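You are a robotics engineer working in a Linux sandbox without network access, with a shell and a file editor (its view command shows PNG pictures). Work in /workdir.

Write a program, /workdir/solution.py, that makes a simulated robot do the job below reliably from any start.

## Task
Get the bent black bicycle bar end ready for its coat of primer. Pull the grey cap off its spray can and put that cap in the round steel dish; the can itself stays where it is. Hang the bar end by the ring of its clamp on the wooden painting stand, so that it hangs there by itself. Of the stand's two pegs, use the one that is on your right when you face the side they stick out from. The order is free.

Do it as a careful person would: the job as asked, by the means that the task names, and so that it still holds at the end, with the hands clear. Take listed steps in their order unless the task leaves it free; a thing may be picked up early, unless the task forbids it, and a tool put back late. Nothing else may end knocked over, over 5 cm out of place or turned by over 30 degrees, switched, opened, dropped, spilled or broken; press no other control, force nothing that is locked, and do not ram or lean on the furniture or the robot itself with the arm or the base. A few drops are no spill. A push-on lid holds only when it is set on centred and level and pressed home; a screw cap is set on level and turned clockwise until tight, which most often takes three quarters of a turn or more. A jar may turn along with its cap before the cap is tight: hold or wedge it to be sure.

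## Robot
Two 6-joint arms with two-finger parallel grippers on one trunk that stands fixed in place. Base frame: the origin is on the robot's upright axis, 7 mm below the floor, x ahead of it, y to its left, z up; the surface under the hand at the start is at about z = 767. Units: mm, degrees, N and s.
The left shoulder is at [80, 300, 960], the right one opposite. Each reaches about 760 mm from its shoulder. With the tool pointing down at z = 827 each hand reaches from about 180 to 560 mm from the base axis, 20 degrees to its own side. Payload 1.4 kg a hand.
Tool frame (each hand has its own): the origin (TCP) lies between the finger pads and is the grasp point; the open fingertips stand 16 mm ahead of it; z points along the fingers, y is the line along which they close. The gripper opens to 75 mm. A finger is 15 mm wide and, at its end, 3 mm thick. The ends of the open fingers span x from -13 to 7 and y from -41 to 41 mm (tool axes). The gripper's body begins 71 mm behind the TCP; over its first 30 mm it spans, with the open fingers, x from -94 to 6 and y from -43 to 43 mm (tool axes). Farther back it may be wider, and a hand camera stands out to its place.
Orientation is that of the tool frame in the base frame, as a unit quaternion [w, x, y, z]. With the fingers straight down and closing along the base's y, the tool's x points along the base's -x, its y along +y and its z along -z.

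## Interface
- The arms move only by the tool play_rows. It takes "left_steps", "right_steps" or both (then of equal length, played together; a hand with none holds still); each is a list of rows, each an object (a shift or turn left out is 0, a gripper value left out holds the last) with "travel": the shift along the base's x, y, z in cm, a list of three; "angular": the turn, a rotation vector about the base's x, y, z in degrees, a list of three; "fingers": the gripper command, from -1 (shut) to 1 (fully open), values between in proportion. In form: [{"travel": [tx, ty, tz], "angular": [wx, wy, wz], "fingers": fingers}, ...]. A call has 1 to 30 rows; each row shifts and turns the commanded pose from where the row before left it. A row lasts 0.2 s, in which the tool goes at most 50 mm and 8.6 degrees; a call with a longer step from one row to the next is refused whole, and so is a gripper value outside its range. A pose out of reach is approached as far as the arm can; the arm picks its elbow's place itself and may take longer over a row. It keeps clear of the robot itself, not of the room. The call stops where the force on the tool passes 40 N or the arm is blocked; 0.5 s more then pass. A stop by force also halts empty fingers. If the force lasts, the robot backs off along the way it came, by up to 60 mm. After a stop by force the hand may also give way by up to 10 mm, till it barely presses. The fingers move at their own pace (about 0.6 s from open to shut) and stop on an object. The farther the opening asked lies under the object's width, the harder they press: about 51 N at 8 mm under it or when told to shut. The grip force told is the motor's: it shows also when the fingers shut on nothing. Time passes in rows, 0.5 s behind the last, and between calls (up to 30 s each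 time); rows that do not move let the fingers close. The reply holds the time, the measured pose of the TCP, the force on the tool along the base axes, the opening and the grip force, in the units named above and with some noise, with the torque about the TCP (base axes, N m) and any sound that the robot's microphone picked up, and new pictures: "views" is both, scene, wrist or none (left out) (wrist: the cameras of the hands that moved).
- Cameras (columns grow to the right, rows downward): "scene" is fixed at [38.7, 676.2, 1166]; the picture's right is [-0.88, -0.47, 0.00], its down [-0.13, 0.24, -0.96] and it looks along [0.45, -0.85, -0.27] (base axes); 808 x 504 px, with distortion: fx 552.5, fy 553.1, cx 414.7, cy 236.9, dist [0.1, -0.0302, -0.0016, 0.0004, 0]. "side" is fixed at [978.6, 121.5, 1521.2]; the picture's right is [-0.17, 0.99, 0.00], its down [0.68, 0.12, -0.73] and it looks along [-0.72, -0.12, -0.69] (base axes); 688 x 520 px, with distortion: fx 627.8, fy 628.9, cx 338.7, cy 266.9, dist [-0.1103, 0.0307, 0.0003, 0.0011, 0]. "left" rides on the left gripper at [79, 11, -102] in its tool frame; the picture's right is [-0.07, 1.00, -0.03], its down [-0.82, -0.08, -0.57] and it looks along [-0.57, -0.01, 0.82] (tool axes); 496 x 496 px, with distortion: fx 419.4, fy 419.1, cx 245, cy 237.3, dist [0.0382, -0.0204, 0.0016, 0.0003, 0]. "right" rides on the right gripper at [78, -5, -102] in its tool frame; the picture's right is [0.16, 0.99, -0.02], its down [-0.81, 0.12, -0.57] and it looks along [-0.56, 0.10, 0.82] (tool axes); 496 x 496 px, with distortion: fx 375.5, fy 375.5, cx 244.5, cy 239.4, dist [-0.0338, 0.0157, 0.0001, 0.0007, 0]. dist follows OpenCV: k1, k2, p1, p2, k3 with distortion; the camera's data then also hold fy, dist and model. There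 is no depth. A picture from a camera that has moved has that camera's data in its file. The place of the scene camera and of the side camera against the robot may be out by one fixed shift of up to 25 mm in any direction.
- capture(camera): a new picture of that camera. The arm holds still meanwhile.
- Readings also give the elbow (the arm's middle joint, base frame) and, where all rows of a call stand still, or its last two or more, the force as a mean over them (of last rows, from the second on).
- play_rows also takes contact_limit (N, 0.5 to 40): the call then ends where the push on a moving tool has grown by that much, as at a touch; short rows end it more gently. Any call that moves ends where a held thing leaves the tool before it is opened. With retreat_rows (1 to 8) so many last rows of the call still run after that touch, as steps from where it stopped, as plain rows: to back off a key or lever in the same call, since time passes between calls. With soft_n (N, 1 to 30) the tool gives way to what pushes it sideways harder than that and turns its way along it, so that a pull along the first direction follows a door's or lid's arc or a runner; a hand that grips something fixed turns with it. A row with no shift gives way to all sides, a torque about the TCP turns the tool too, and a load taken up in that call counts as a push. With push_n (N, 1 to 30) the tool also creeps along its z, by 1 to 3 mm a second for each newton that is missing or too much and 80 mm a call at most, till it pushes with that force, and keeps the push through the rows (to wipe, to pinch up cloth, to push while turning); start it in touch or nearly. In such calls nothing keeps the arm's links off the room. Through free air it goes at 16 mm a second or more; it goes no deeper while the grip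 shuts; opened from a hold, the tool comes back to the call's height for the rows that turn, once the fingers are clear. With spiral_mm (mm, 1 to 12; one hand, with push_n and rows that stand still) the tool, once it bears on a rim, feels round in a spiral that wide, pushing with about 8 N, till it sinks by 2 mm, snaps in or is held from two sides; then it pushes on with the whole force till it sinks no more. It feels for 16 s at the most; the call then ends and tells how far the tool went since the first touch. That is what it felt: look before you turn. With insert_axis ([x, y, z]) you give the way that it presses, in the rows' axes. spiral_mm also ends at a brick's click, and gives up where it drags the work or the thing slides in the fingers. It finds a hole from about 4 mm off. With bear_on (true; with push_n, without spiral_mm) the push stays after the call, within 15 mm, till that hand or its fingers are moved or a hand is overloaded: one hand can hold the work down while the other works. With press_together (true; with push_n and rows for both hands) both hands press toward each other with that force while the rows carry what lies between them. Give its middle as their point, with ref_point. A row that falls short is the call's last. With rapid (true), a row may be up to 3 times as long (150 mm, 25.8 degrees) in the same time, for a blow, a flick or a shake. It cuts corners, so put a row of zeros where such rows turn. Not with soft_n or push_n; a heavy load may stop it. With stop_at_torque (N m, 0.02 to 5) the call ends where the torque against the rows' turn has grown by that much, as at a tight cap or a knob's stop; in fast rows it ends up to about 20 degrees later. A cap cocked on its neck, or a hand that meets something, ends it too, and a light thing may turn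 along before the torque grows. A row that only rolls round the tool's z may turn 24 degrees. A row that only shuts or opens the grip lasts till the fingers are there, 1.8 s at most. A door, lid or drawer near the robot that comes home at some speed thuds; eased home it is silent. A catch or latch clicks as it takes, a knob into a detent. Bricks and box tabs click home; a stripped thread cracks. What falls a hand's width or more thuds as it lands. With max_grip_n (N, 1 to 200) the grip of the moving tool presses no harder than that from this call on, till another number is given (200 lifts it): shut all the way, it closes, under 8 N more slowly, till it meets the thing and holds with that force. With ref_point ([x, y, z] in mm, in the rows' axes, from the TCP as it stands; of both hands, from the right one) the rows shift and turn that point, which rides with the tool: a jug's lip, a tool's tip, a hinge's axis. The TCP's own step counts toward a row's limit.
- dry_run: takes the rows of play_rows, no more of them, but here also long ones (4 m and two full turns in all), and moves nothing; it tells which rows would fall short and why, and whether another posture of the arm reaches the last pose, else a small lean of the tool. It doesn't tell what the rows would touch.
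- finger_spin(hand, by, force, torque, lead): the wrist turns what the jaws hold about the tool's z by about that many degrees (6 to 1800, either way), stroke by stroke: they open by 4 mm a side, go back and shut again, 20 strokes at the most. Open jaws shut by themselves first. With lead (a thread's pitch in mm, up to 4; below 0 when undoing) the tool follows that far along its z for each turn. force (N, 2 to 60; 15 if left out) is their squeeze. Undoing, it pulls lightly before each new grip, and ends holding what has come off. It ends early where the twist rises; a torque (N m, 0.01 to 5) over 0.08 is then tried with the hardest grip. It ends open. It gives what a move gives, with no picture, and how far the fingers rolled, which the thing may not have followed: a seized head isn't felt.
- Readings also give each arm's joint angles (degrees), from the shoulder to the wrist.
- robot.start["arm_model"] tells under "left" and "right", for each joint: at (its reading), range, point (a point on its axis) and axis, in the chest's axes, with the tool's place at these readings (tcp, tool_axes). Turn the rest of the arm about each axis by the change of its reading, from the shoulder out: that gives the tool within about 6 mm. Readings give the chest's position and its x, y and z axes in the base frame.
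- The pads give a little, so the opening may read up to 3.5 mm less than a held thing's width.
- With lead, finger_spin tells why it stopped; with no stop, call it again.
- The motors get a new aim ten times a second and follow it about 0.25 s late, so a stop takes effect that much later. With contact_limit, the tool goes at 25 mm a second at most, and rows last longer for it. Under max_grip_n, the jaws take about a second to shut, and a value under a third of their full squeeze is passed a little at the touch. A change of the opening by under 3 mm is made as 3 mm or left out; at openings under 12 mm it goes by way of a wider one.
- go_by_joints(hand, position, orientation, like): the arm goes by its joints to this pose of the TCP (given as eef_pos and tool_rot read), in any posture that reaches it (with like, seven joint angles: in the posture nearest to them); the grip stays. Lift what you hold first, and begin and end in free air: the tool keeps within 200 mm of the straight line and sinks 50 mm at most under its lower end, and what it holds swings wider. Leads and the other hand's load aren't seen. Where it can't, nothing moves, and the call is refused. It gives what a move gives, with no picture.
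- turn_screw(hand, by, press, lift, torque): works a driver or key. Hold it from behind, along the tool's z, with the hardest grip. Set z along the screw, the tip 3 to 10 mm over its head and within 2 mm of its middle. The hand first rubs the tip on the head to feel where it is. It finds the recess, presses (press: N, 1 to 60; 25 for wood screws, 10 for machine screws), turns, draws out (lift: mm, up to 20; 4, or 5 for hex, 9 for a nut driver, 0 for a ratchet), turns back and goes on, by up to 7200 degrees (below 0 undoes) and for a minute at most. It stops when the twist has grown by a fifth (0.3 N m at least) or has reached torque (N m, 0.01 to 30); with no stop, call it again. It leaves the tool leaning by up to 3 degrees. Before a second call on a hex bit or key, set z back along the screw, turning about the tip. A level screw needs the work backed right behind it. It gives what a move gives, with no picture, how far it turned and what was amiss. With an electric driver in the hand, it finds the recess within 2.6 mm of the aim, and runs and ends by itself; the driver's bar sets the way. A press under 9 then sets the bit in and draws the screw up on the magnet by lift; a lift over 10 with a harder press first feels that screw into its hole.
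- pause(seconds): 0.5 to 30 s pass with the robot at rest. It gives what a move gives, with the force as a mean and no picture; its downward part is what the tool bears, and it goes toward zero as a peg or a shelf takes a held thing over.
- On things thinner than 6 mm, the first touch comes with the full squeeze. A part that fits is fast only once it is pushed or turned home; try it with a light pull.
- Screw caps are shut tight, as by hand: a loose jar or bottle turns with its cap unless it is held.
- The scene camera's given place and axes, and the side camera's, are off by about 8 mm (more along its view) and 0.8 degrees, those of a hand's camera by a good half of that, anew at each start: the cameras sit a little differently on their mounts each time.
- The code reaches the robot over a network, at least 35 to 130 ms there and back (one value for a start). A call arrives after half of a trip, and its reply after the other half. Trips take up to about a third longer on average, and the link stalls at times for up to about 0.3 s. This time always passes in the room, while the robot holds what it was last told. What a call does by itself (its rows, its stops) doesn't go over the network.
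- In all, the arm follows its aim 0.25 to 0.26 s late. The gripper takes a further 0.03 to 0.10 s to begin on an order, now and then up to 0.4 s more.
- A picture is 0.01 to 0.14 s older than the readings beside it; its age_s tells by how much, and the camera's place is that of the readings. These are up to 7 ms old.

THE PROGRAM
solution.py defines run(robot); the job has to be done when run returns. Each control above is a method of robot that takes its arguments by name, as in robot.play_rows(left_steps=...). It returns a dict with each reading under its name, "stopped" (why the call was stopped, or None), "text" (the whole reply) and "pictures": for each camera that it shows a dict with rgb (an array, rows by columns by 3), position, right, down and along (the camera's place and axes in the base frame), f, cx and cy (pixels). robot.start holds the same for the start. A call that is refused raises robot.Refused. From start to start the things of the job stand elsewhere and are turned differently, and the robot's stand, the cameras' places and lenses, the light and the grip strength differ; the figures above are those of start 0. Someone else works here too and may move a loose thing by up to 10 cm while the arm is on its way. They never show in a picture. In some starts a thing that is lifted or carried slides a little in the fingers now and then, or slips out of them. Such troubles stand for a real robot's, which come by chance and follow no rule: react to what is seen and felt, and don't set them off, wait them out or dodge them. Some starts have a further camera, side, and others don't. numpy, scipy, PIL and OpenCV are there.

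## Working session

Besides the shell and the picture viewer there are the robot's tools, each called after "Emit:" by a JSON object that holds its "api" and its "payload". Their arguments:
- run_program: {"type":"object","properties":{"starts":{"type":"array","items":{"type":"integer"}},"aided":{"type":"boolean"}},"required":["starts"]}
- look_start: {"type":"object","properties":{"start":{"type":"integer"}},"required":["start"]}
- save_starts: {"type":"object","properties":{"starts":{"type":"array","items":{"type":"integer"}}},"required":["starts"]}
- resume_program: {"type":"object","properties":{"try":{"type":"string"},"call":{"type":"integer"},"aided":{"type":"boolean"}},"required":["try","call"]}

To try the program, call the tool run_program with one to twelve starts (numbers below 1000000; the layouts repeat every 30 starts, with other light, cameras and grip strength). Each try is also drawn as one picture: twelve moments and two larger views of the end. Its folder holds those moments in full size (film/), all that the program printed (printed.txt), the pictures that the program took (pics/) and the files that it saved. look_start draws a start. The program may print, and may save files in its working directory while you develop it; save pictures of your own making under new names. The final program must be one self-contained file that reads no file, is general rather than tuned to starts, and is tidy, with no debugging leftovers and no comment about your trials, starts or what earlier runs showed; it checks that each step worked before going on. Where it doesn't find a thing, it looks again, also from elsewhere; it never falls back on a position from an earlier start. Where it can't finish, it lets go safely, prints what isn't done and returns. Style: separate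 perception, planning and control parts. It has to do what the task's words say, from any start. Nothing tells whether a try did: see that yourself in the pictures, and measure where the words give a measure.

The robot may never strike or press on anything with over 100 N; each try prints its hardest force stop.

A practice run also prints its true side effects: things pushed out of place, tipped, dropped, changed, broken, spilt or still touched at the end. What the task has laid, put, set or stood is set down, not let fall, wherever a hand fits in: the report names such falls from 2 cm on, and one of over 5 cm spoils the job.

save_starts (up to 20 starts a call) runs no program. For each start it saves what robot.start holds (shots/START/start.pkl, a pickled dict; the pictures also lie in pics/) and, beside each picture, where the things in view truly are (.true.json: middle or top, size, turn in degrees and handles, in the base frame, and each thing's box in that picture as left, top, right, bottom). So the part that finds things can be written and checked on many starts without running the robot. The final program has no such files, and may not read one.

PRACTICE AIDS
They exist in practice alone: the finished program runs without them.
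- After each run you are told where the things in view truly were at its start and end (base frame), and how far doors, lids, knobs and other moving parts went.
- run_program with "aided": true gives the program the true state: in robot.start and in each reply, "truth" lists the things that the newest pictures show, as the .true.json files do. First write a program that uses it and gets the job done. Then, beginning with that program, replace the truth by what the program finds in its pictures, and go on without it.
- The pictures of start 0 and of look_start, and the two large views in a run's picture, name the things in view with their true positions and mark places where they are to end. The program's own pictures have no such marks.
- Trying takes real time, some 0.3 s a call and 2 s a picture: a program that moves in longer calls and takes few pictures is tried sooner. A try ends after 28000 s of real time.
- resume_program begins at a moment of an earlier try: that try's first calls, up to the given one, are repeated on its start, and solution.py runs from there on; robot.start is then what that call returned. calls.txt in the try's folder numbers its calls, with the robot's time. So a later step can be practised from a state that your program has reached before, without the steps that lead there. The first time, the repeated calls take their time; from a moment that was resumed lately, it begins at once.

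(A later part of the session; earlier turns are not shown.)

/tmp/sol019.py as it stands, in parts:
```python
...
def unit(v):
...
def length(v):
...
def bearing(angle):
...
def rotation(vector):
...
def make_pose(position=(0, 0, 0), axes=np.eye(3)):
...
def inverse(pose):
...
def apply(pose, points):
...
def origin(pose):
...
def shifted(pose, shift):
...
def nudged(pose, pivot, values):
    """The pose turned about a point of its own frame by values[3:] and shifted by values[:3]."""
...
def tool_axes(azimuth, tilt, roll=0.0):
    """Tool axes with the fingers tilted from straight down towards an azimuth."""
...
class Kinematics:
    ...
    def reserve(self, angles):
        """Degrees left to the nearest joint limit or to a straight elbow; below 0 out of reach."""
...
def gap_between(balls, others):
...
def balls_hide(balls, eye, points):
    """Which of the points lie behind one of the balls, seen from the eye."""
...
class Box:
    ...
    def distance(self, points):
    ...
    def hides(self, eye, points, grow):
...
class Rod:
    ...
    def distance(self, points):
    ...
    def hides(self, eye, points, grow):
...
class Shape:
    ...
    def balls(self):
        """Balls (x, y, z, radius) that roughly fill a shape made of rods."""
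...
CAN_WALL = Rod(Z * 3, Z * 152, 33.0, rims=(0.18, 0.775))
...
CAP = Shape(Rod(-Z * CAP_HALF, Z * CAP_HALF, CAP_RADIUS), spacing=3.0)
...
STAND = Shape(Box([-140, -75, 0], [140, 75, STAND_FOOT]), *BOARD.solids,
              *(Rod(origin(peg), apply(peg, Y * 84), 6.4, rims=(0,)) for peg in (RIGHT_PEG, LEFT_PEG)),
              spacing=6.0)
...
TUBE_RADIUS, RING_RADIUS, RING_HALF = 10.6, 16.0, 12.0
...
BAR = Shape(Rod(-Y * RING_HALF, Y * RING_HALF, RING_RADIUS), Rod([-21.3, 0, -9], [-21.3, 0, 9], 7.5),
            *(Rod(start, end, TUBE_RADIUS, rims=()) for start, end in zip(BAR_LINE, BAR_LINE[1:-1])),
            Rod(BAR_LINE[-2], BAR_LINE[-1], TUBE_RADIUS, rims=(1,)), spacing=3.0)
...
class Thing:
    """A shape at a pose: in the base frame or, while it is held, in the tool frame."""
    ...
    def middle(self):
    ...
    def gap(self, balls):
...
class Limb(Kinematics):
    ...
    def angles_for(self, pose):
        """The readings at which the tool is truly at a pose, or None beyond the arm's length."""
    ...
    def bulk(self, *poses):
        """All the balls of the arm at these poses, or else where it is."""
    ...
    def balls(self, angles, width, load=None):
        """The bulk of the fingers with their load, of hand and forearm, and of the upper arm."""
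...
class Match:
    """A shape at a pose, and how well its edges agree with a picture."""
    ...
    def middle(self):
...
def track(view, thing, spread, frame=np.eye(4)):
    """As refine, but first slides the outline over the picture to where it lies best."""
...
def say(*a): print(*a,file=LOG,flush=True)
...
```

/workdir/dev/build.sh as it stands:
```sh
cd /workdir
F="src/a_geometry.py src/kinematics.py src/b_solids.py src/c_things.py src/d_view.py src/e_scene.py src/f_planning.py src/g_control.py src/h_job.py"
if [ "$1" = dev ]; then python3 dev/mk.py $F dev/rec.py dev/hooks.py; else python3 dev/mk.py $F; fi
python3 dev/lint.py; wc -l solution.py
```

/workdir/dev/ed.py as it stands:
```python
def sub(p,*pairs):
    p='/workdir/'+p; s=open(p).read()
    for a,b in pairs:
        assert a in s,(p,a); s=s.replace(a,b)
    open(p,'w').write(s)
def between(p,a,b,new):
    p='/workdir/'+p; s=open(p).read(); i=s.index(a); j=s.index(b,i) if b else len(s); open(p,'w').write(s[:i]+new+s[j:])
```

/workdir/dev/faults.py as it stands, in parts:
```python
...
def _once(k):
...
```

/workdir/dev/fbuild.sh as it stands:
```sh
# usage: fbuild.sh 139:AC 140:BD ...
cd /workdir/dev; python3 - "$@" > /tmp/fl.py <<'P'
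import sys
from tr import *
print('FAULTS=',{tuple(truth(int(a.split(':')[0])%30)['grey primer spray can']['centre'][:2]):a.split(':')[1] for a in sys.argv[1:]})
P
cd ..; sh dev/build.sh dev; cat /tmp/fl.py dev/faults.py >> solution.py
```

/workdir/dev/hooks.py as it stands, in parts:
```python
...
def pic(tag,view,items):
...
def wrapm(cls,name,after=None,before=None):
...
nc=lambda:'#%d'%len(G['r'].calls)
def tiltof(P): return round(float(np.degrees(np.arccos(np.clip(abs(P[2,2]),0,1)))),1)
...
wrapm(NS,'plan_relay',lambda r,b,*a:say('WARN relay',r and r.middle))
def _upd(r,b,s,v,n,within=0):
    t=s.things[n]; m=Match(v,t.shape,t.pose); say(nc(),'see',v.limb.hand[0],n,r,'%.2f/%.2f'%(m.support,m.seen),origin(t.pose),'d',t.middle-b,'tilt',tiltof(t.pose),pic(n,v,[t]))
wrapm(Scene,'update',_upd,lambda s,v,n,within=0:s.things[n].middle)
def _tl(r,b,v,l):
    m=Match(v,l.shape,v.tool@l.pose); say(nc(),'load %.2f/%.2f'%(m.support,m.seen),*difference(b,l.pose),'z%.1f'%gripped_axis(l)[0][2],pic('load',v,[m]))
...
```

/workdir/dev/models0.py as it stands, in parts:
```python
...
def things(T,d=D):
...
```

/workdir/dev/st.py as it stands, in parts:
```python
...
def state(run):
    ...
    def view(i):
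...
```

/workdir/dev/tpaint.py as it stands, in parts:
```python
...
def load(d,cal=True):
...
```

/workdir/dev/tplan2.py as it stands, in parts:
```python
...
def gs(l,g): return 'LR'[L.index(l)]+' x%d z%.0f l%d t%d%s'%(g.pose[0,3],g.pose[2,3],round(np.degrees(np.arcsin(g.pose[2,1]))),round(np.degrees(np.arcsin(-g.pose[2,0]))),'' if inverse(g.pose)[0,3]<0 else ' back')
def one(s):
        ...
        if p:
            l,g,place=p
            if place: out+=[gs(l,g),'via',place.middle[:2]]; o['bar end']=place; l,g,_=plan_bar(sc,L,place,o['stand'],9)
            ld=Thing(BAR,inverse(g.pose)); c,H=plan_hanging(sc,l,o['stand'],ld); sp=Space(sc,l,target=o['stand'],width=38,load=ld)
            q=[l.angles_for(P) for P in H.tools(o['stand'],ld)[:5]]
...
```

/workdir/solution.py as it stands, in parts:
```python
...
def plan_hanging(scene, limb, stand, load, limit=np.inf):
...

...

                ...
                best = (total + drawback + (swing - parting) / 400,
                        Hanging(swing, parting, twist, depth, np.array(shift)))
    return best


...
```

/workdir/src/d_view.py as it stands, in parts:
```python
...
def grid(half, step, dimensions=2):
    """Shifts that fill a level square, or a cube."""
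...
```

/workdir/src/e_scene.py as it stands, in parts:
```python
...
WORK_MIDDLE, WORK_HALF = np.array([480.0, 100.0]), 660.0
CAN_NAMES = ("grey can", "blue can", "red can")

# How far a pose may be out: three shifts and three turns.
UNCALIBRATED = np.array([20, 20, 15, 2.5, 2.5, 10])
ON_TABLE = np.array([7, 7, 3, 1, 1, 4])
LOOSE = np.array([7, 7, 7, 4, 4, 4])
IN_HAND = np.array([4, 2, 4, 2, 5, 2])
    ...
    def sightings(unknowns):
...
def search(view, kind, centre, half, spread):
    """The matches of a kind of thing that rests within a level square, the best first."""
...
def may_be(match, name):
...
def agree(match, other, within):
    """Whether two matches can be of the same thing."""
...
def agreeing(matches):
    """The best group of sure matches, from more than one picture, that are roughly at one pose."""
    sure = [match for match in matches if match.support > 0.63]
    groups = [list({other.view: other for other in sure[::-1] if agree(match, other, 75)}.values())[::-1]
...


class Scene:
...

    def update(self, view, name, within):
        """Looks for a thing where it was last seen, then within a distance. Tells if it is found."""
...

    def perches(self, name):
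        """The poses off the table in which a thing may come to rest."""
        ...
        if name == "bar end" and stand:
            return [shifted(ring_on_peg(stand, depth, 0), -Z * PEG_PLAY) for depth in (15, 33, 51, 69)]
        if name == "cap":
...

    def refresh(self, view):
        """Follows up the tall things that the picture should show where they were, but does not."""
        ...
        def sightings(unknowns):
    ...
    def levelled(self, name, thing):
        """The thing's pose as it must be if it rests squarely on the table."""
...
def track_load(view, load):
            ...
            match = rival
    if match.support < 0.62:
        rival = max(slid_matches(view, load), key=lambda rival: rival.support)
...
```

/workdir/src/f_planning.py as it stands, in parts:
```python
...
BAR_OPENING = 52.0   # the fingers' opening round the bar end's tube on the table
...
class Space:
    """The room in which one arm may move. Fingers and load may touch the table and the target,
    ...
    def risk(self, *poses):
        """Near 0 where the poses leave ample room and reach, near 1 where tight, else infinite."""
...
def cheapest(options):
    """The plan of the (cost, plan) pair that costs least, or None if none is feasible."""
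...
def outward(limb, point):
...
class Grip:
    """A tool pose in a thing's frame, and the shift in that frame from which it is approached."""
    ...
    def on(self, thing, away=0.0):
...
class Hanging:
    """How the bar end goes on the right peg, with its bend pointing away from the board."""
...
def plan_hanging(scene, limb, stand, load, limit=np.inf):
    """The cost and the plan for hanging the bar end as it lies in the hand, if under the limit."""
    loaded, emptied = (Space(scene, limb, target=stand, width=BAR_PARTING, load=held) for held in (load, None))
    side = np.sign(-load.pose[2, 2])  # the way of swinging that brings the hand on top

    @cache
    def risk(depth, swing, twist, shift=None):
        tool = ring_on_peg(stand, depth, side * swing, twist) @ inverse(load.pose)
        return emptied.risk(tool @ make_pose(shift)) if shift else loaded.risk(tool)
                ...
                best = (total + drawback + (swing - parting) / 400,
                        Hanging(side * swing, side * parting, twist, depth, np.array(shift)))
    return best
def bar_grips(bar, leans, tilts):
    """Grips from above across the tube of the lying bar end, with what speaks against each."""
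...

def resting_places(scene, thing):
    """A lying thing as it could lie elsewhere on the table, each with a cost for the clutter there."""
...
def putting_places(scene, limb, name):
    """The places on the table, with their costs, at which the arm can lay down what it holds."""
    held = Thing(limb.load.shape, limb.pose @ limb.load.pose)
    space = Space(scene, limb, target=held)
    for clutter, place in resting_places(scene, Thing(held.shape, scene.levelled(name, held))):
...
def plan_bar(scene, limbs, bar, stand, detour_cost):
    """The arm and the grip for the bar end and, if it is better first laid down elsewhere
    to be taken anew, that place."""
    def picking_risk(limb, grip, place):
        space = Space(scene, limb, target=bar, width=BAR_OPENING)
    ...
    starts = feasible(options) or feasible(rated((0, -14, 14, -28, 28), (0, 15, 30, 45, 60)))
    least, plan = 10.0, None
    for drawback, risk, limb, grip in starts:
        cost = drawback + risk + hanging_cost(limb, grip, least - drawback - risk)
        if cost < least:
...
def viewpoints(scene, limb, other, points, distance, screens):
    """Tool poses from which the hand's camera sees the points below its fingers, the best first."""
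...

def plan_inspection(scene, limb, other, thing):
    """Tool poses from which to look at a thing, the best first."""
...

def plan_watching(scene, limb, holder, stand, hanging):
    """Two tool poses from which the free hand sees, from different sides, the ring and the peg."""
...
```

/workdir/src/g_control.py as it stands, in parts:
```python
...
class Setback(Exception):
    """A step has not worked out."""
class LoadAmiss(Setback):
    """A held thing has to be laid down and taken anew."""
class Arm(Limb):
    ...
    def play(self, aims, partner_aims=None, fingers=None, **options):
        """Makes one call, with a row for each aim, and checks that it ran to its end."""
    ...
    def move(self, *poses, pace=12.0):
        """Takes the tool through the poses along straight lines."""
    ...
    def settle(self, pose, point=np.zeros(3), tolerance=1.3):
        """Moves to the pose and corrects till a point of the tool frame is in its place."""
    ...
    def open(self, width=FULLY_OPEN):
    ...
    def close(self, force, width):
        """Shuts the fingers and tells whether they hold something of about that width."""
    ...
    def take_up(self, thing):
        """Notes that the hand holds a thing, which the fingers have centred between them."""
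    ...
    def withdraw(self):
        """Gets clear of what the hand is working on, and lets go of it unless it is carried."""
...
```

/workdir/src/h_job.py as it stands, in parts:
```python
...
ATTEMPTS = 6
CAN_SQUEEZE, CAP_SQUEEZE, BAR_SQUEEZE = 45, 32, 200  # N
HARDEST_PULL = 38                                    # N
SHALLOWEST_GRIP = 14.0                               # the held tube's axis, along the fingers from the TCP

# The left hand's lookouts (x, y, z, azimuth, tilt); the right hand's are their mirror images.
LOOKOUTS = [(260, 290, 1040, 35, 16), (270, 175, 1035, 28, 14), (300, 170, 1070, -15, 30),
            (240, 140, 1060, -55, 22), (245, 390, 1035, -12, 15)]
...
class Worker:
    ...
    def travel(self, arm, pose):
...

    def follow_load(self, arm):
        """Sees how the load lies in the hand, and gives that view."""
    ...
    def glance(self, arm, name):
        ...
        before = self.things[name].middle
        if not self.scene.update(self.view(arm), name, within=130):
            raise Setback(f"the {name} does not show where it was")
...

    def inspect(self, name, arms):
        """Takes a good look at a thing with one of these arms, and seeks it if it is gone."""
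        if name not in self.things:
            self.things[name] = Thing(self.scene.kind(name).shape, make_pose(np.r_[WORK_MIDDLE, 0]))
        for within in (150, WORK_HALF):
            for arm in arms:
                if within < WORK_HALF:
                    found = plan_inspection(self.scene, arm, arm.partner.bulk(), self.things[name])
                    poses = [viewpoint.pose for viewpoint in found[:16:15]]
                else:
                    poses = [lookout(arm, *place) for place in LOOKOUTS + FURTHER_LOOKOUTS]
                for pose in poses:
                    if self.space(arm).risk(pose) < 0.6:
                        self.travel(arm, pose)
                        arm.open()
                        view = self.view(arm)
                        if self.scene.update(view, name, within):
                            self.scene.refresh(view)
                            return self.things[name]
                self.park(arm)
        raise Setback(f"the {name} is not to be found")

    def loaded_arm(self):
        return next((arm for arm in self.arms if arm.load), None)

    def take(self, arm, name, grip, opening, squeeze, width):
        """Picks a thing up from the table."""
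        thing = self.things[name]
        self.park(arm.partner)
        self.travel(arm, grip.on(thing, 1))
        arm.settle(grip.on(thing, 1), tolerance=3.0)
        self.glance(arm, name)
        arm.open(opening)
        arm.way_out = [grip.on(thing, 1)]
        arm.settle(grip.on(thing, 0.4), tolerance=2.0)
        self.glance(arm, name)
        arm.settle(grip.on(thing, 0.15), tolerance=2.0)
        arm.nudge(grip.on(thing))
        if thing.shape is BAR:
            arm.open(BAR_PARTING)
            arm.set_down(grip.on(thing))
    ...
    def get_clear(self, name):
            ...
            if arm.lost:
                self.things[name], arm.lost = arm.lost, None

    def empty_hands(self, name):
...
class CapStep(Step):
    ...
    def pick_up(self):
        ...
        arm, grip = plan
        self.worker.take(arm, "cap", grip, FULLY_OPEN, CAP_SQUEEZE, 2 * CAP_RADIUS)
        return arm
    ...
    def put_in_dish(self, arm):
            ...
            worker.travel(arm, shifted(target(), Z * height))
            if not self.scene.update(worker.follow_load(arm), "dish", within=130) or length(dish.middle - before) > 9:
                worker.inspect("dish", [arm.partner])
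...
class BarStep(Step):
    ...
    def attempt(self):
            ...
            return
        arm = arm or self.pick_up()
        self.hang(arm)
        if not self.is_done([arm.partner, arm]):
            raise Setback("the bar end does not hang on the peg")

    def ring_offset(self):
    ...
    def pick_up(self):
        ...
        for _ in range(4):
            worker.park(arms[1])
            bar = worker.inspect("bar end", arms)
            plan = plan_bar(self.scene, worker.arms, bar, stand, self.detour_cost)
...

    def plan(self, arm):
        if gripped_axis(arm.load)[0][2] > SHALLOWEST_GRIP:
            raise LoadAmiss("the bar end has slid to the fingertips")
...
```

```bash
cd /workdir/dev
python3 - <<'E'
from ed import *
sub('src/f_planning.py',
("""    side = np.sign(-load.pose[2, 2])  # the way of swinging that brings the hand on top
""",""),
("side * swing, twist) @ inverse","swing, twist) @ inverse"),
("Hanging(side * swing, side * parting,","Hanging(swing, parting,"))
between('src/f_planning.py','def resting_places','def resting_places','''def plan_passing(scene, giver, taker, load, stand):
    """The giver's pose, and the taker's grip on the upper face, for passing the bar end from hand to hand."""
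    def crowding(spot):
        room = min(thing.gap(np.r_[spot, 90][None]) for thing in scene.things.values() if thing.shape is not BAR)
        return np.exp(-room / 40) + length(spot - [400, 0, scene.table]) / 400

    grips = [(drawback + min(plan_hanging(scene, taker, stand, Thing(BAR, inverse(grip.pose)), 0.8)[0], 0.8),
              Grip(shifted(grip.pose, -Z * 4), grip.approach))
             for drawback, grip in bar_grips(Thing(BAR, np.eye(4)), (0, -16, 16), (14, 28, 0, -12))]
    spots = sorted(grid(90, 60, dimensions=3) + [400, 0, scene.table + 250], key=crowding)[:3]
    inward, least, plan = -np.sign(giver.base[1]), np.inf, None
    for spot, turn, tilt, roll in itertools.product(spots, (45, 30, 60), (90, 75, 60), (0, -30, 30, -60, 60)):
        pose = make_pose(spot, tool_axes(outward(giver, spot) + inward * turn, tilt) @ rotation(Z * roll))
        offering = crowding(spot) + Space(scene, giver, load=load).risk(pose, pose @ make_pose(-Z * 60))
        if offering < least:
            space = Space(scene, taker, np.vstack(giver.balls(giver.angles_for(pose), BAR_OPENING)))
            bar = Thing(BAR, pose @ load.pose)
            for drawback, grip in grips:
                cost = offering + drawback
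                if cost < least and (cost := cost + space.risk(grip.on(bar), grip.on(bar, 1))) < least:
                    least, plan = cost, (pose, grip)
    return plan


''')
E
grep -n "def grid" -A5 ../src/d_view.py; grep -n "def spaced" -A6 ../src/*.py; grep -n "def tool_axes" -A6 ../src/*.py; python3 -c "
from tplan2 import *
print(L[0].limits)"; python3 --version
```

```text
186:def grid(half, step, dimensions=2):
187-    """Shifts that fill a level square, or a cube."""
188-    stations = spaced(2 * half, step)
189-    return np.array(list(itertools.product(stations, stations, stations if dimensions == 3 else [0.0])))
190-
191-
../src/b_solids.py:11:def spaced(extent, spacing):
../src/b_solids.py-12-    """Evenly spaced stations on a stretch that is centred on zero."""
../src/b_solids.py-13-    count = max(1, int(round(extent / spacing)))
../src/b_solids.py-14-    return ((np.arange(count) + 0.5) / count - 0.5) * extent
../src/b_solids.py-15-
../src/b_solids.py-16-
../src/b_solids.py-17-def moved_balls(pose, balls):
../src/a_geometry.py:103:def tool_axes(azimuth, tilt, roll=0.0):
../src/a_geometry.py-104-    """Tool axes with the fingers tilted from straight down towards an azimuth."""
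../src/a_geometry.py-105-    return rotation(Z * azimuth) @ rotation(Y * (180.0 - tilt)) @ rotation(Z * roll)
[[-148.  173.]
 [ -88.  118.]
 [   2.  175.]
 [ -88.   88.]
 [   2.  178.]
 [-118.  118.]]
Python 3.13.15
```

```bash
cd /workdir/dev && python3 - <<'E'
from ed import *
sub('src/f_planning.py',
("tool_axes(outward(giver, spot) + inward * turn, tilt) @ rotation(Z * roll))","tool_axes(outward(giver, spot) + inward * turn, tilt, roll))"),
('''    to be taken anew, that place."""
''','''    to be taken anew, that place. If it lies upside down, the grip is one for passing it to the other hand."""
'''),
("""    least, plan = 10.0, None
    for drawback, risk, limb, grip in starts:
""","""    if bar.pose[2, 2] < 0:
        return next(((limb, grip, None) for _, _, limb, grip in starts[:8] if plan_passing(
            scene, limb, limbs[limb is limbs[0]], Thing(BAR, inverse(grip.pose)), stand)), None)
    least, plan = 10.0, None
    for drawback, risk, limb, grip in starts:
"""))
sub('dev/tplan2.py',("""        if p:
            l,g,place=p
""","""        if p and 'f' in MODE:
            l,g,_=p; t=L[l is L[0]]; ld=Thing(BAR,inverse(g.pose)); del o['bar end']; P,g2=plan_passing(sc,l,t,ld,o['stand']); Q=P@ld.pose@g2.pose
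            l.angles=l.angles_for(P); t.angles=t.angles_for(Q); l.width=52
            out+=[gs(l,g),origin(P),gs(t,g2),'r%d r%d gap%d'%(l.reserve(l.angles),t.reserve(t.angles),gap_between(l.bulk(),t.bulk()))]
            t.load=Thing(BAR,inverse(g2.pose)); c=plan_hanging(sc,t,o['stand'],t.load)[0]; out+=['h%.2f'%c]; p=None
            if c>9:
                o['bar end']=cheapest(putting_places(sc,t,'bar end')); out+=['down',o['bar end'].middle[:2]]; p=plan_bar(sc,L,o['bar end'],o['stand'],.35)
            t.load=None
        if p:
            l,g,place=p
"""))
E
time python3 tplan2.py bf
```

```text
multiprocessing.pool.RemoteTraceback: 
"""
Traceback (most recent call last):
  File "/workdir/dev/tplan2.py", line 25, in one
    o['bar end']=cheapest(putting_places(sc,t,'bar end')); out+=['down',o['bar end'].middle[:2]]; p=plan_bar(sc,L,o['bar end'],o['stand'],.35)
                                                                        ^^^^^^^^^^^^^^^^^^^
AttributeError: 'NoneType' object has no attribute 'middle'
"""

The above exception was the direct cause of the following exception:

Traceback (most recent call last):
  File "/workdir/dev/tplan2.py", line 37, in <module>
    print(*Pool(2).map(one,list(map(int,sys.argv[2:])) or range(30),1),sep='\n')
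           ~~~~~~~~~~~^^^^^^^^^^^^^^^^^^^^^^^^^^^^^^^^^^^^^^^^^^^^^^^^
AttributeError: 'NoneType' object has no attribute 'middle'

real	1m30.147s
user	2m53.396s
sys	0m0.091s
```

```bash
cd /workdir/dev && python3 - <<'E'
from ed import *
sub('src/f_planning.py',
("""    held = Thing(limb.load.shape, limb.pose @ limb.load.pose)
""","""    downward = make_pose(origin(limb.pose), tool_axes(outward(limb, origin(limb.pose)), 20))
    held = Thing(limb.load.shape, downward @ limb.load.pose)
"""))
E
time python3 tplan2.py bf
```

```text
0 L x74 z-4 l0 t-14 [ 340.  -60. 1017.] R x137 z4 l-16 t13 r30 r22 gap24 h0.91 7s
1 L x74 z-4 l0 t-14 [ 340.   60. 1062.] R x137 z4 l-16 t13 r30 r33 gap24 hinf down [335. 135.] R x48 z5 l-16 t13 c0.31 10 10 0 45 r15 g21 f19 6s
2 L x139 z-6 l0 t-14 [ 340.   60. 1002.] R x48 z3 l-16 t-12 r34 r30 gap42 h0.62 8s
3 L x74 z-4 l0 t-14 [ 460.  -60. 1068.] R x137 z4 l-16 t13 r25 r27 gap24 h0.08 5s
4 L x139 z-6 l0 t-14 [ 340.   60. 1065.] R x48 z1 l0 t-12 r22 r30 gap45 hinf down [365. -45.] R x74 z5 l-16 t0 c1.10 40 40 0 34 r7 g16 f28 11s
5 L x48 z-4 l0 t0 [ 340.  -60. 1003.] R x137 z5 l-16 t27 r27 r24 gap45 h0.54 7s
6 L x139 z-6 l0 t-14 [ 340.   60. 1000.] R x48 z3 l-16 t0 r21 r36 gap45 h0.93 6s
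7 L x139 z-6 l0 t-14 [ 340.   60. 1001.] R x48 z3 l-16 t0 r21 r36 gap45 h1.25 7s
8 L x48 z-4 l0 t-14 [460.   0. 960.] R x137 z5 l-16 t27 r42 r12 gap45 h0.51 6s
9 L x48 z-4 l0 t-14 [400. -60. 952.] R x137 z4 l-16 t13 r19 r20 gap38 h0.38 6s
10 L x139 z-6 l0 t-14 [ 340.   60. 1065.] R x48 z3 l-16 t0 r30 r36 gap45 h0.53 7s
11 L x139 z-6 l0 t-14 [ 340.   60. 1073.] R x48 z3 l-16 t0 r32 r36 gap45 h0.41 6s
12 L x139 z-6 l0 t-14 [ 340.   60. 1016.] R x48 z3 l-16 t0 r24 r36 gap45 h0.41 5s
13 L x74 z-4 l0 t-14 [ 340.  -60. 1065.] R x137 z4 l-16 t13 r38 r28 gap24 h0.66 6s
14 L x139 z-6 l0 t-14 [ 340.   60. 1015.] R x48 z3 l-16 t0 r24 r36 gap45 h0.30 5s
15 L x139 z-6 l0 t-14 [340. -60. 944.] R x48 z1 l0 t-12 r18 r27 gap45 h1.47 9s
16 L x74 z-4 l0 t-14 [ 340.  -60. 1070.] R x137 z4 l-16 t13 r38 r28 gap24 h1.00 7s
17 L x139 z-6 l0 t-14 [ 340.   60. 1072.] R x48 z1 l0 t-12 r22 r30 gap45 hinf down [455.  75.] L x48 z4 l0 t28 back via [425. 195.] R x139 z6 l0 t28 c0.89 70 50 -8 45 r17 g24 f72 19s
18 L x74 z-4 l0 t-14 [ 340.  -60. 1011.] R x48 z4 l-16 t13 r29 r26 gap4 h0.15 6s
19 L x48 z-4 l0 t12 [ 400.    0. 1011.] R x139 z2 l0 t28 r28 r19 gap47 h1.94 2s
20 L x74 z-4 l0 t-14 [400.  60. 944.] R x137 z5 l-16 t27 r37 r8 gap26 h0.26 4s
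21 L x139 z-6 l0 t-14 [ 340.   60. 1008.] R x48 z3 l-16 t0 r24 r36 gap45 h0.83 6s
22 L x74 z-4 l0 t-28 [ 340.  -60. 1071.] R x48 z4 l-16 t13 r38 r23 gap9 h0.16 6s
23 L x74 z-4 l0 t-14 [ 340.  -60. 1016.] R x137 z4 l-16 t13 r30 r21 gap24 h0.40 6s
24 L x74 z-4 l0 t-14 [340. -60. 940.] R x137 z4 l-16 t13 r12 r13 gap24 h0.96 3s
25 L x139 z-6 l0 t-14 [460.  60. 941.] R x48 z3 l-16 t0 r19 r32 gap45 h0.24 5s
26 L x74 z-4 l0 t-14 [ 340.   60. 1004.] R x137 z4 l-16 t13 r22 r23 gap24 h0.50 3s
27 L x74 z-4 l0 t-14 [ 340.  -60. 1067.] R x137 z4 l-16 t13 r38 r28 gap24 h0.96 8s
28 L x139 z-6 l0 t-14 [ 340.   60. 1071.] R x48 z1 l0 t-12 r22 r30 gap45 h1.65 7s
29 L x139 z-6 l0 t-14 [ 340.  -60. 1076.] R x48 z3 l-16 t0 r38 r30 gap45 h0.47 6s
real	1m39.352s
user	3m12.188s
sys	0m0.119s
```

```bash
cd /workdir/dev && python3 - <<'E'
from ed import *
sub('src/f_planning.py',
("""            space = Space(scene, taker, np.vstack(giver.balls(giver.angles_for(pose), BAR_OPENING)))
            bar = Thing(BAR, pose @ load.pose)
""","""            bulk = np.vstack(giver.balls(giver.angles_for(pose), BAR_OPENING)) + [0, 0, 0, 12]
            space, bar = Space(scene, taker, bulk, width=BAR_OPENING), Thing(BAR, pose @ load.pose)
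"""))
between('src/f_planning.py','def plan_inspection','def plan_watching','''def plan_inspection(scene, limb, other, thing, earlier_eyes):
    """A tool pose from which to look at a thing, if possible from another side than earlier."""
    def screens(eye, points):
        return np.any([screen.hides(eye, points) for screen in scene.things.values()
                       if length(screen.middle - thing.middle) > 30] + [balls_hide(other, eye, points)], axis=0)

    def staleness(sight):
        return sum(sight @ unit(thing.middle - eye) > 0.95 for eye in earlier_eyes)

    points = apply(thing.pose, [origin(solid.pose) for solid in thing.shape.solids])
    return cheapest((found.cost + abs(unit(found.sight)[2] + 0.75) + staleness(unit(found.sight)), found.pose)
                    for found in viewpoints(scene, limb, other, points, 480 if thing.shape is STAND else 380, screens))


''')
between('src/e_scene.py','    def update(self','    def perches','''    def sightings(self, view, name, expected, within):
        """The matches of a thing, the best first: at its expected pose or else within a distance of that."""
        thing, kind = Thing(self.kind(name).shape, expected), self.kind(name)
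        resting = track(view, Thing(thing.shape, self.levelled(name, thing)), ON_TABLE)
        as_expected = track(view, thing, kind.spread)
        match = resting if resting.merit > as_expected.merit - 0.04 else as_expected
        matches = [match] if match.support > kind.support and match.seen > 0.25 and self.has_room(match) else []
        if not matches or match.support < SURE:
            matches += filter(self.has_room, search(view, kind, np.r_[thing.middle[:2], self.table], within, kind.spread))
            perched = [track(view, Thing(thing.shape, pose), LOOSE) for pose in self.perches(name)]
            matches += [match for match in perched if match.support > 0.58 and match.seen > 0.45 and self.has_room(match)]
        return sorted((match for match in matches if may_be(match, name)),
                      key=lambda match: length(match.middle - thing.middle) / 2000 - match.merit)

    def has_room(self, match):
        """Whether a match of a loose thing leaves the cans the room that they take up."""
        return match.shape not in (CAP, BAR) or all(
            CAN_WALL.distance(apply(inverse(self.things[name].pose), match.middle)) > 18
            for name in CAN_NAMES if name in self.things)

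    def update(self, view, name):
        """Looks for a thing where it was last seen, then round about. Tells if it is found."""
        matches = self.sightings(view, name, self.things[name].pose, 130)
        if matches:
            self.things[name].pose = matches[0].pose
        return bool(matches)

    def drop(self, name, thing):
        """Notes where a thing that has come loose in the air has likeliest come to rest."""
        near = [pose for pose in self.perches(name) if length((origin(pose) - origin(thing.pose)) * [1, 1, 0.2]) < 25]
        self.things[name] = Thing(thing.shape, near[0] if near else self.levelled(name, thing))

''')
sub('src/e_scene.py',
('''CAN_NAMES = ("grey can", "blue can", "red can")
''','''CAN_NAMES = ("grey can", "blue can", "red can")
SURE = 0.62  # the support from which a match leaves no doubt
'''),
("match.support > 0.63]","match.support > SURE]"),
("    if match.support < 0.62:","    if match.support < SURE:"),
("for depth in (15, 33, 51, 69)]","for depth in (51, 33, 69, 15)]"))
between('src/h_job.py','    def inspect(self','    def loaded_arm','''    def inspect(self, name, arms):
        """Takes a good look at a thing with one of these arms. If it is gone, seeks it till two pictures agree."""
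        last, tried = self.things.get(name), []
        expected = last or Thing(self.scene.kind(name).shape, make_pose(np.r_[WORK_MIDDLE, 0]))
        for view in itertools.chain(self.close_views(name, last, arms, []) if last else [], self.wide_views(arms)):
            for match in self.scene.sightings(view, name, expected.pose, WORK_HALF)[:3]:
                if any(agree(match, other, 25) for other in tried):
                    continue
                tried.append(match)
                if match.support < SURE or length(match.middle - expected.middle) > 20:
                    match = self.confirm(name, match, arms)
                if match:
                    self.things.setdefault(name, expected).pose = match.pose
                    self.scene.refresh(match.view)
                    return expected
        raise Setback(f"the {name} is not to be found")

    def confirm(self, name, match, arms):
        """A match from another side that bears this one out, or None."""
        for view in itertools.islice(self.close_views(name, match, arms, [match.view.eye]), 2):
            for other in self.scene.sightings(view, name, match.pose, 60):
                if length(other.middle - match.middle) < 40 and other.support + match.support > 1.1:
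                    return other
        return None

    def close_views(self, name, thing, arms, eyes):
        """Views of where a thing should be, then of the table there, each from a new side."""
        for pose, arm in itertools.product((thing.pose, self.scene.levelled(name, thing)), arms):
            if arm.partner in arms:
                self.park(arm.partner)
            post = plan_inspection(self.scene, arm, arm.partner.bulk(), Thing(thing.shape, pose), eyes)
            if post is not None:
                view = self.view_from(arm, post)
                eyes.append(view.eye)
                yield view

    def wide_views(self, arms):
        for arm, place in itertools.product(arms, LOOKOUTS + FURTHER_LOOKOUTS):
            if arm.partner in arms:
                self.park(arm.partner)
            if self.space(arm).risk(lookout(arm, *place)) < 0.6:
                yield self.view_from(arm, lookout(arm, *place))

''')
sub('src/h_job.py',
('''    def follow_load(self''','''    def view_from(self, arm, pose):
        self.travel(arm, pose)
        arm.open()
        return self.view(arm)

    def follow_load(self'''),
("self.scene.update(self.view(arm), name, within=130)","self.scene.update(self.view(arm), name)"),
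('"dish", within=130)','"dish")'),
("""                self.things[name], arm.lost = arm.lost, None
""","""                self.scene.drop(name, arm.lost)
                arm.lost = None
"""),
("""CAN_SQUEEZE, CAP_SQUEEZE, BAR_SQUEEZE = 45, 32, 200  # N
HARDEST_PULL = 38                                    # N
SHALLOWEST_GRIP = 14.0                               # the held tube's axis, along the fingers from the TCP
""","""CAN_SQUEEZE, CAP_SQUEEZE, LOOSE_CAP_SQUEEZE, BAR_SQUEEZE = 45, 32, 16, 200  # N
HARDEST_PULL = 38       # N
SHALLOWEST_GRIP = 14.0  # the held tube's axis, along the fingers from the TCP
"""),
("FULLY_OPEN, CAP_SQUEEZE, 2","FULLY_OPEN, LOOSE_CAP_SQUEEZE, 2"),
("""        arm = arm or self.pick_up()
        self.hang(arm)
""","""        arm = arm or self.pick_up()
        if arm.load.pose[2, 2] > 0:
            arm = self.turn_over(arm)
        self.hang(arm)
"""),
("""            worker.park(arms[1])
""",""),
('''    def plan(self, arm):
''','''    def turn_over(self, giver):
        """Passes a bar end that lay upside down to the other hand, which takes it from its upper face."""
        worker, taker = self.worker, giver.partner
        plan = plan_passing(self.scene, giver, taker, giver.load, self.things["stand"])
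        if not plan:
            raise LoadAmiss("the hands find no room to pass the bar end")
        pose, grip = plan
        worker.park(taker)
        worker.travel(giver, pose)
        worker.follow_load(giver)
        bar = Thing(BAR, giver.pose @ giver.load.pose)
        match = track(worker.view_from(taker, grip.on(bar, 1)), bar, IN_HAND)
        if match.support > SURE:
            bar.pose = match.pose
        taker.open(BAR_OPENING)
        taker.way_out = [grip.on(bar, 1)]
        for away in (0.5, 0):
            taker.settle(grip.on(bar, away), tolerance=2.5)
        if not taker.close(BAR_SQUEEZE, 2 * TUBE_RADIUS):
            raise Setback("the fingers missed the bar end")
        taker.take_up(bar)
        taker.way_out, giver.load, giver.way_out = [], None, [giver.pose @ make_pose(-Z * 60)]
        giver.withdraw()
        worker.park(giver)
        worker.park(taker)
        worker.follow_load(taker)
        return taker

    def plan(self, arm):
'''))
sub('dev/hooks.py',
("""def _upd(r,b,s,v,n,within=0):
    t=s.things[n]; m=Match(v,t.shape,t.pose); say(nc(),'see',v.limb.hand[0],n,r,'%.2f/%.2f'%(m.support,m.seen),origin(t.pose),'d',t.middle-b,'tilt',tiltof(t.pose),pic(n,v,[t]))
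wrapm(Scene,'update',_upd,lambda s,v,n,within=0:s.things[n].middle)
""","""def _upd(r,b,s,v,n,P,within):
    m=r[0] if r else Match(v,s.kind(n).shape,P); say(nc(),'see',v.limb.hand[0],n,bool(r),'%.2f/%.2f'%(m.support,m.seen),origin(m.pose),'d',m.middle-apply(P,m.shape.middle),'tilt',tiltof(m.pose),pic(n,v,[m]),'confirm'*(within==60))
wrapm(Scene,'sightings',_upd)
wrapm(BarStep,'turn_over',None,lambda s,a:say('WARN turn over'))
"""))
open('faults.py','a').write('''
_pull=CapStep.pull
def _pullF(s,h,t):
    r=_pull(s,h,t)
    if r and _once('F'): say(nc(),'WARN FAULT F',origin(t.pose)); t.play([t.aim]*4,fingers=1); t.width=0
    return r
CapStep.pull=_pullF
def _shift(k,name):
    if _once(k):
        t=G['w'].things[name]; a=np.random.default_rng(int(G['can0'][0])+ord(k)).uniform(0,360); t.pose=nudged(t.pose,t.shape.middle,np.r_[85*bearing(a),0,0,25*(name=='bar end')]); say('WARN FAULT shift',name,round(a))
wrapm(CapStep,'put_in_dish',None,lambda *a:_shift('G','dish'))
wrapm(BarStep,'pick_up',None,lambda *a:_shift('H','bar end'))
def _flip(s,a):
    if _once('I'):
        w=s.worker; sc=s.scene; sp=Space(sc,a,a.partner.bulk(),width=a.width,load=a.load); opts=[]
        for spot in sc.spots[::3]:
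            if min(t.gap(np.r_[spot+Z*30,0][None]) for t in sc.things.values())<130 or spot[0]<330: continue
            for turn,tilt,roll,h in itertools.product((-40,0,40),(115,125),(-90,90),(130,160,190,220)):
                R=tool_axes(outward(a,spot)+turn,tilt,roll); P=make_pose(spot+Z*h-R@a.load.middle,R)
                if (P@a.load.pose)[2,2]<-.45: opts.append((sp.risk(P)+h/150,P))
        w.travel(a,cheapest(opts)); _drop2(a)
def _drop2(a):
    say(nc(),'WARN FAULT flip',origin(a.pose)); L=Thing(BAR,a.pose@a.load.pose); a.open(); a.move(a.pose@make_pose(-Z*50)); a.lost=L; raise Setback('dropped')
wrapm(BarStep,'hang',None,_flip)
''')
E
cd ..; sh dev/build.sh dev; grep -h " see " runs/01[78]*/log.txt | grep True | awk '{n=$4; for(i=5;i<=NF;i++) if ($i ~ /^[01]\.[0-9][0-9]\//) {split($i,a,"/"); if (a[1]<0.62) low[n]=low[n]" "a[1]; c[n]++; break}} END {for (k in c) print k,c[k],low[k]}'
```

```text
2257 solution.py
stand 41 
cap 15 
dish 45 
grey 89  0.57 0.55 0.59 0.56 0.59
bar 90 
```

```bash
cd /workdir/dev && python3 - <<'E'
from ed import *
between('src/e_scene.py','    def has_room','    def update','''    def has_room(self, match):
        """Whether the match is not one of the cap within a can's body, which it resembles."""
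        return match.shape is not CAP or all(
            CAN_WALL.distance(apply(inverse(self.things[name].pose @ CAN_WALL.pose), match.middle)) > 18
            for name in CAN_NAMES if name in self.things)

''')
sub('src/f_planning.py',("Grip(shifted(grip.pose, -Z * 4), grip.approach))","replace(grip, pose=shifted(grip.pose, -4 * unit(grip.approach))))"))
between('dev/faults.py','def _flip',None,'''def _flip(s,a):
    global bar_grips
    if _once('I'):
        o=bar_grips; bar_grips=lambda b,l,t:o(Thing(BAR,make_pose(axes=rotation(X*180))),l,t)
        try: s.turn_over(a)
        finally: bar_grips=o
        raise LoadAmiss('FAULT flipped')
wrapm(BarStep,'hang',None,_flip)
''')
E
cd ..; sh dev/fbuild.sh 144:FI 145:AH 146:GI 143:F 147:BH 148:FG
```

```text
2257 solution.py
```

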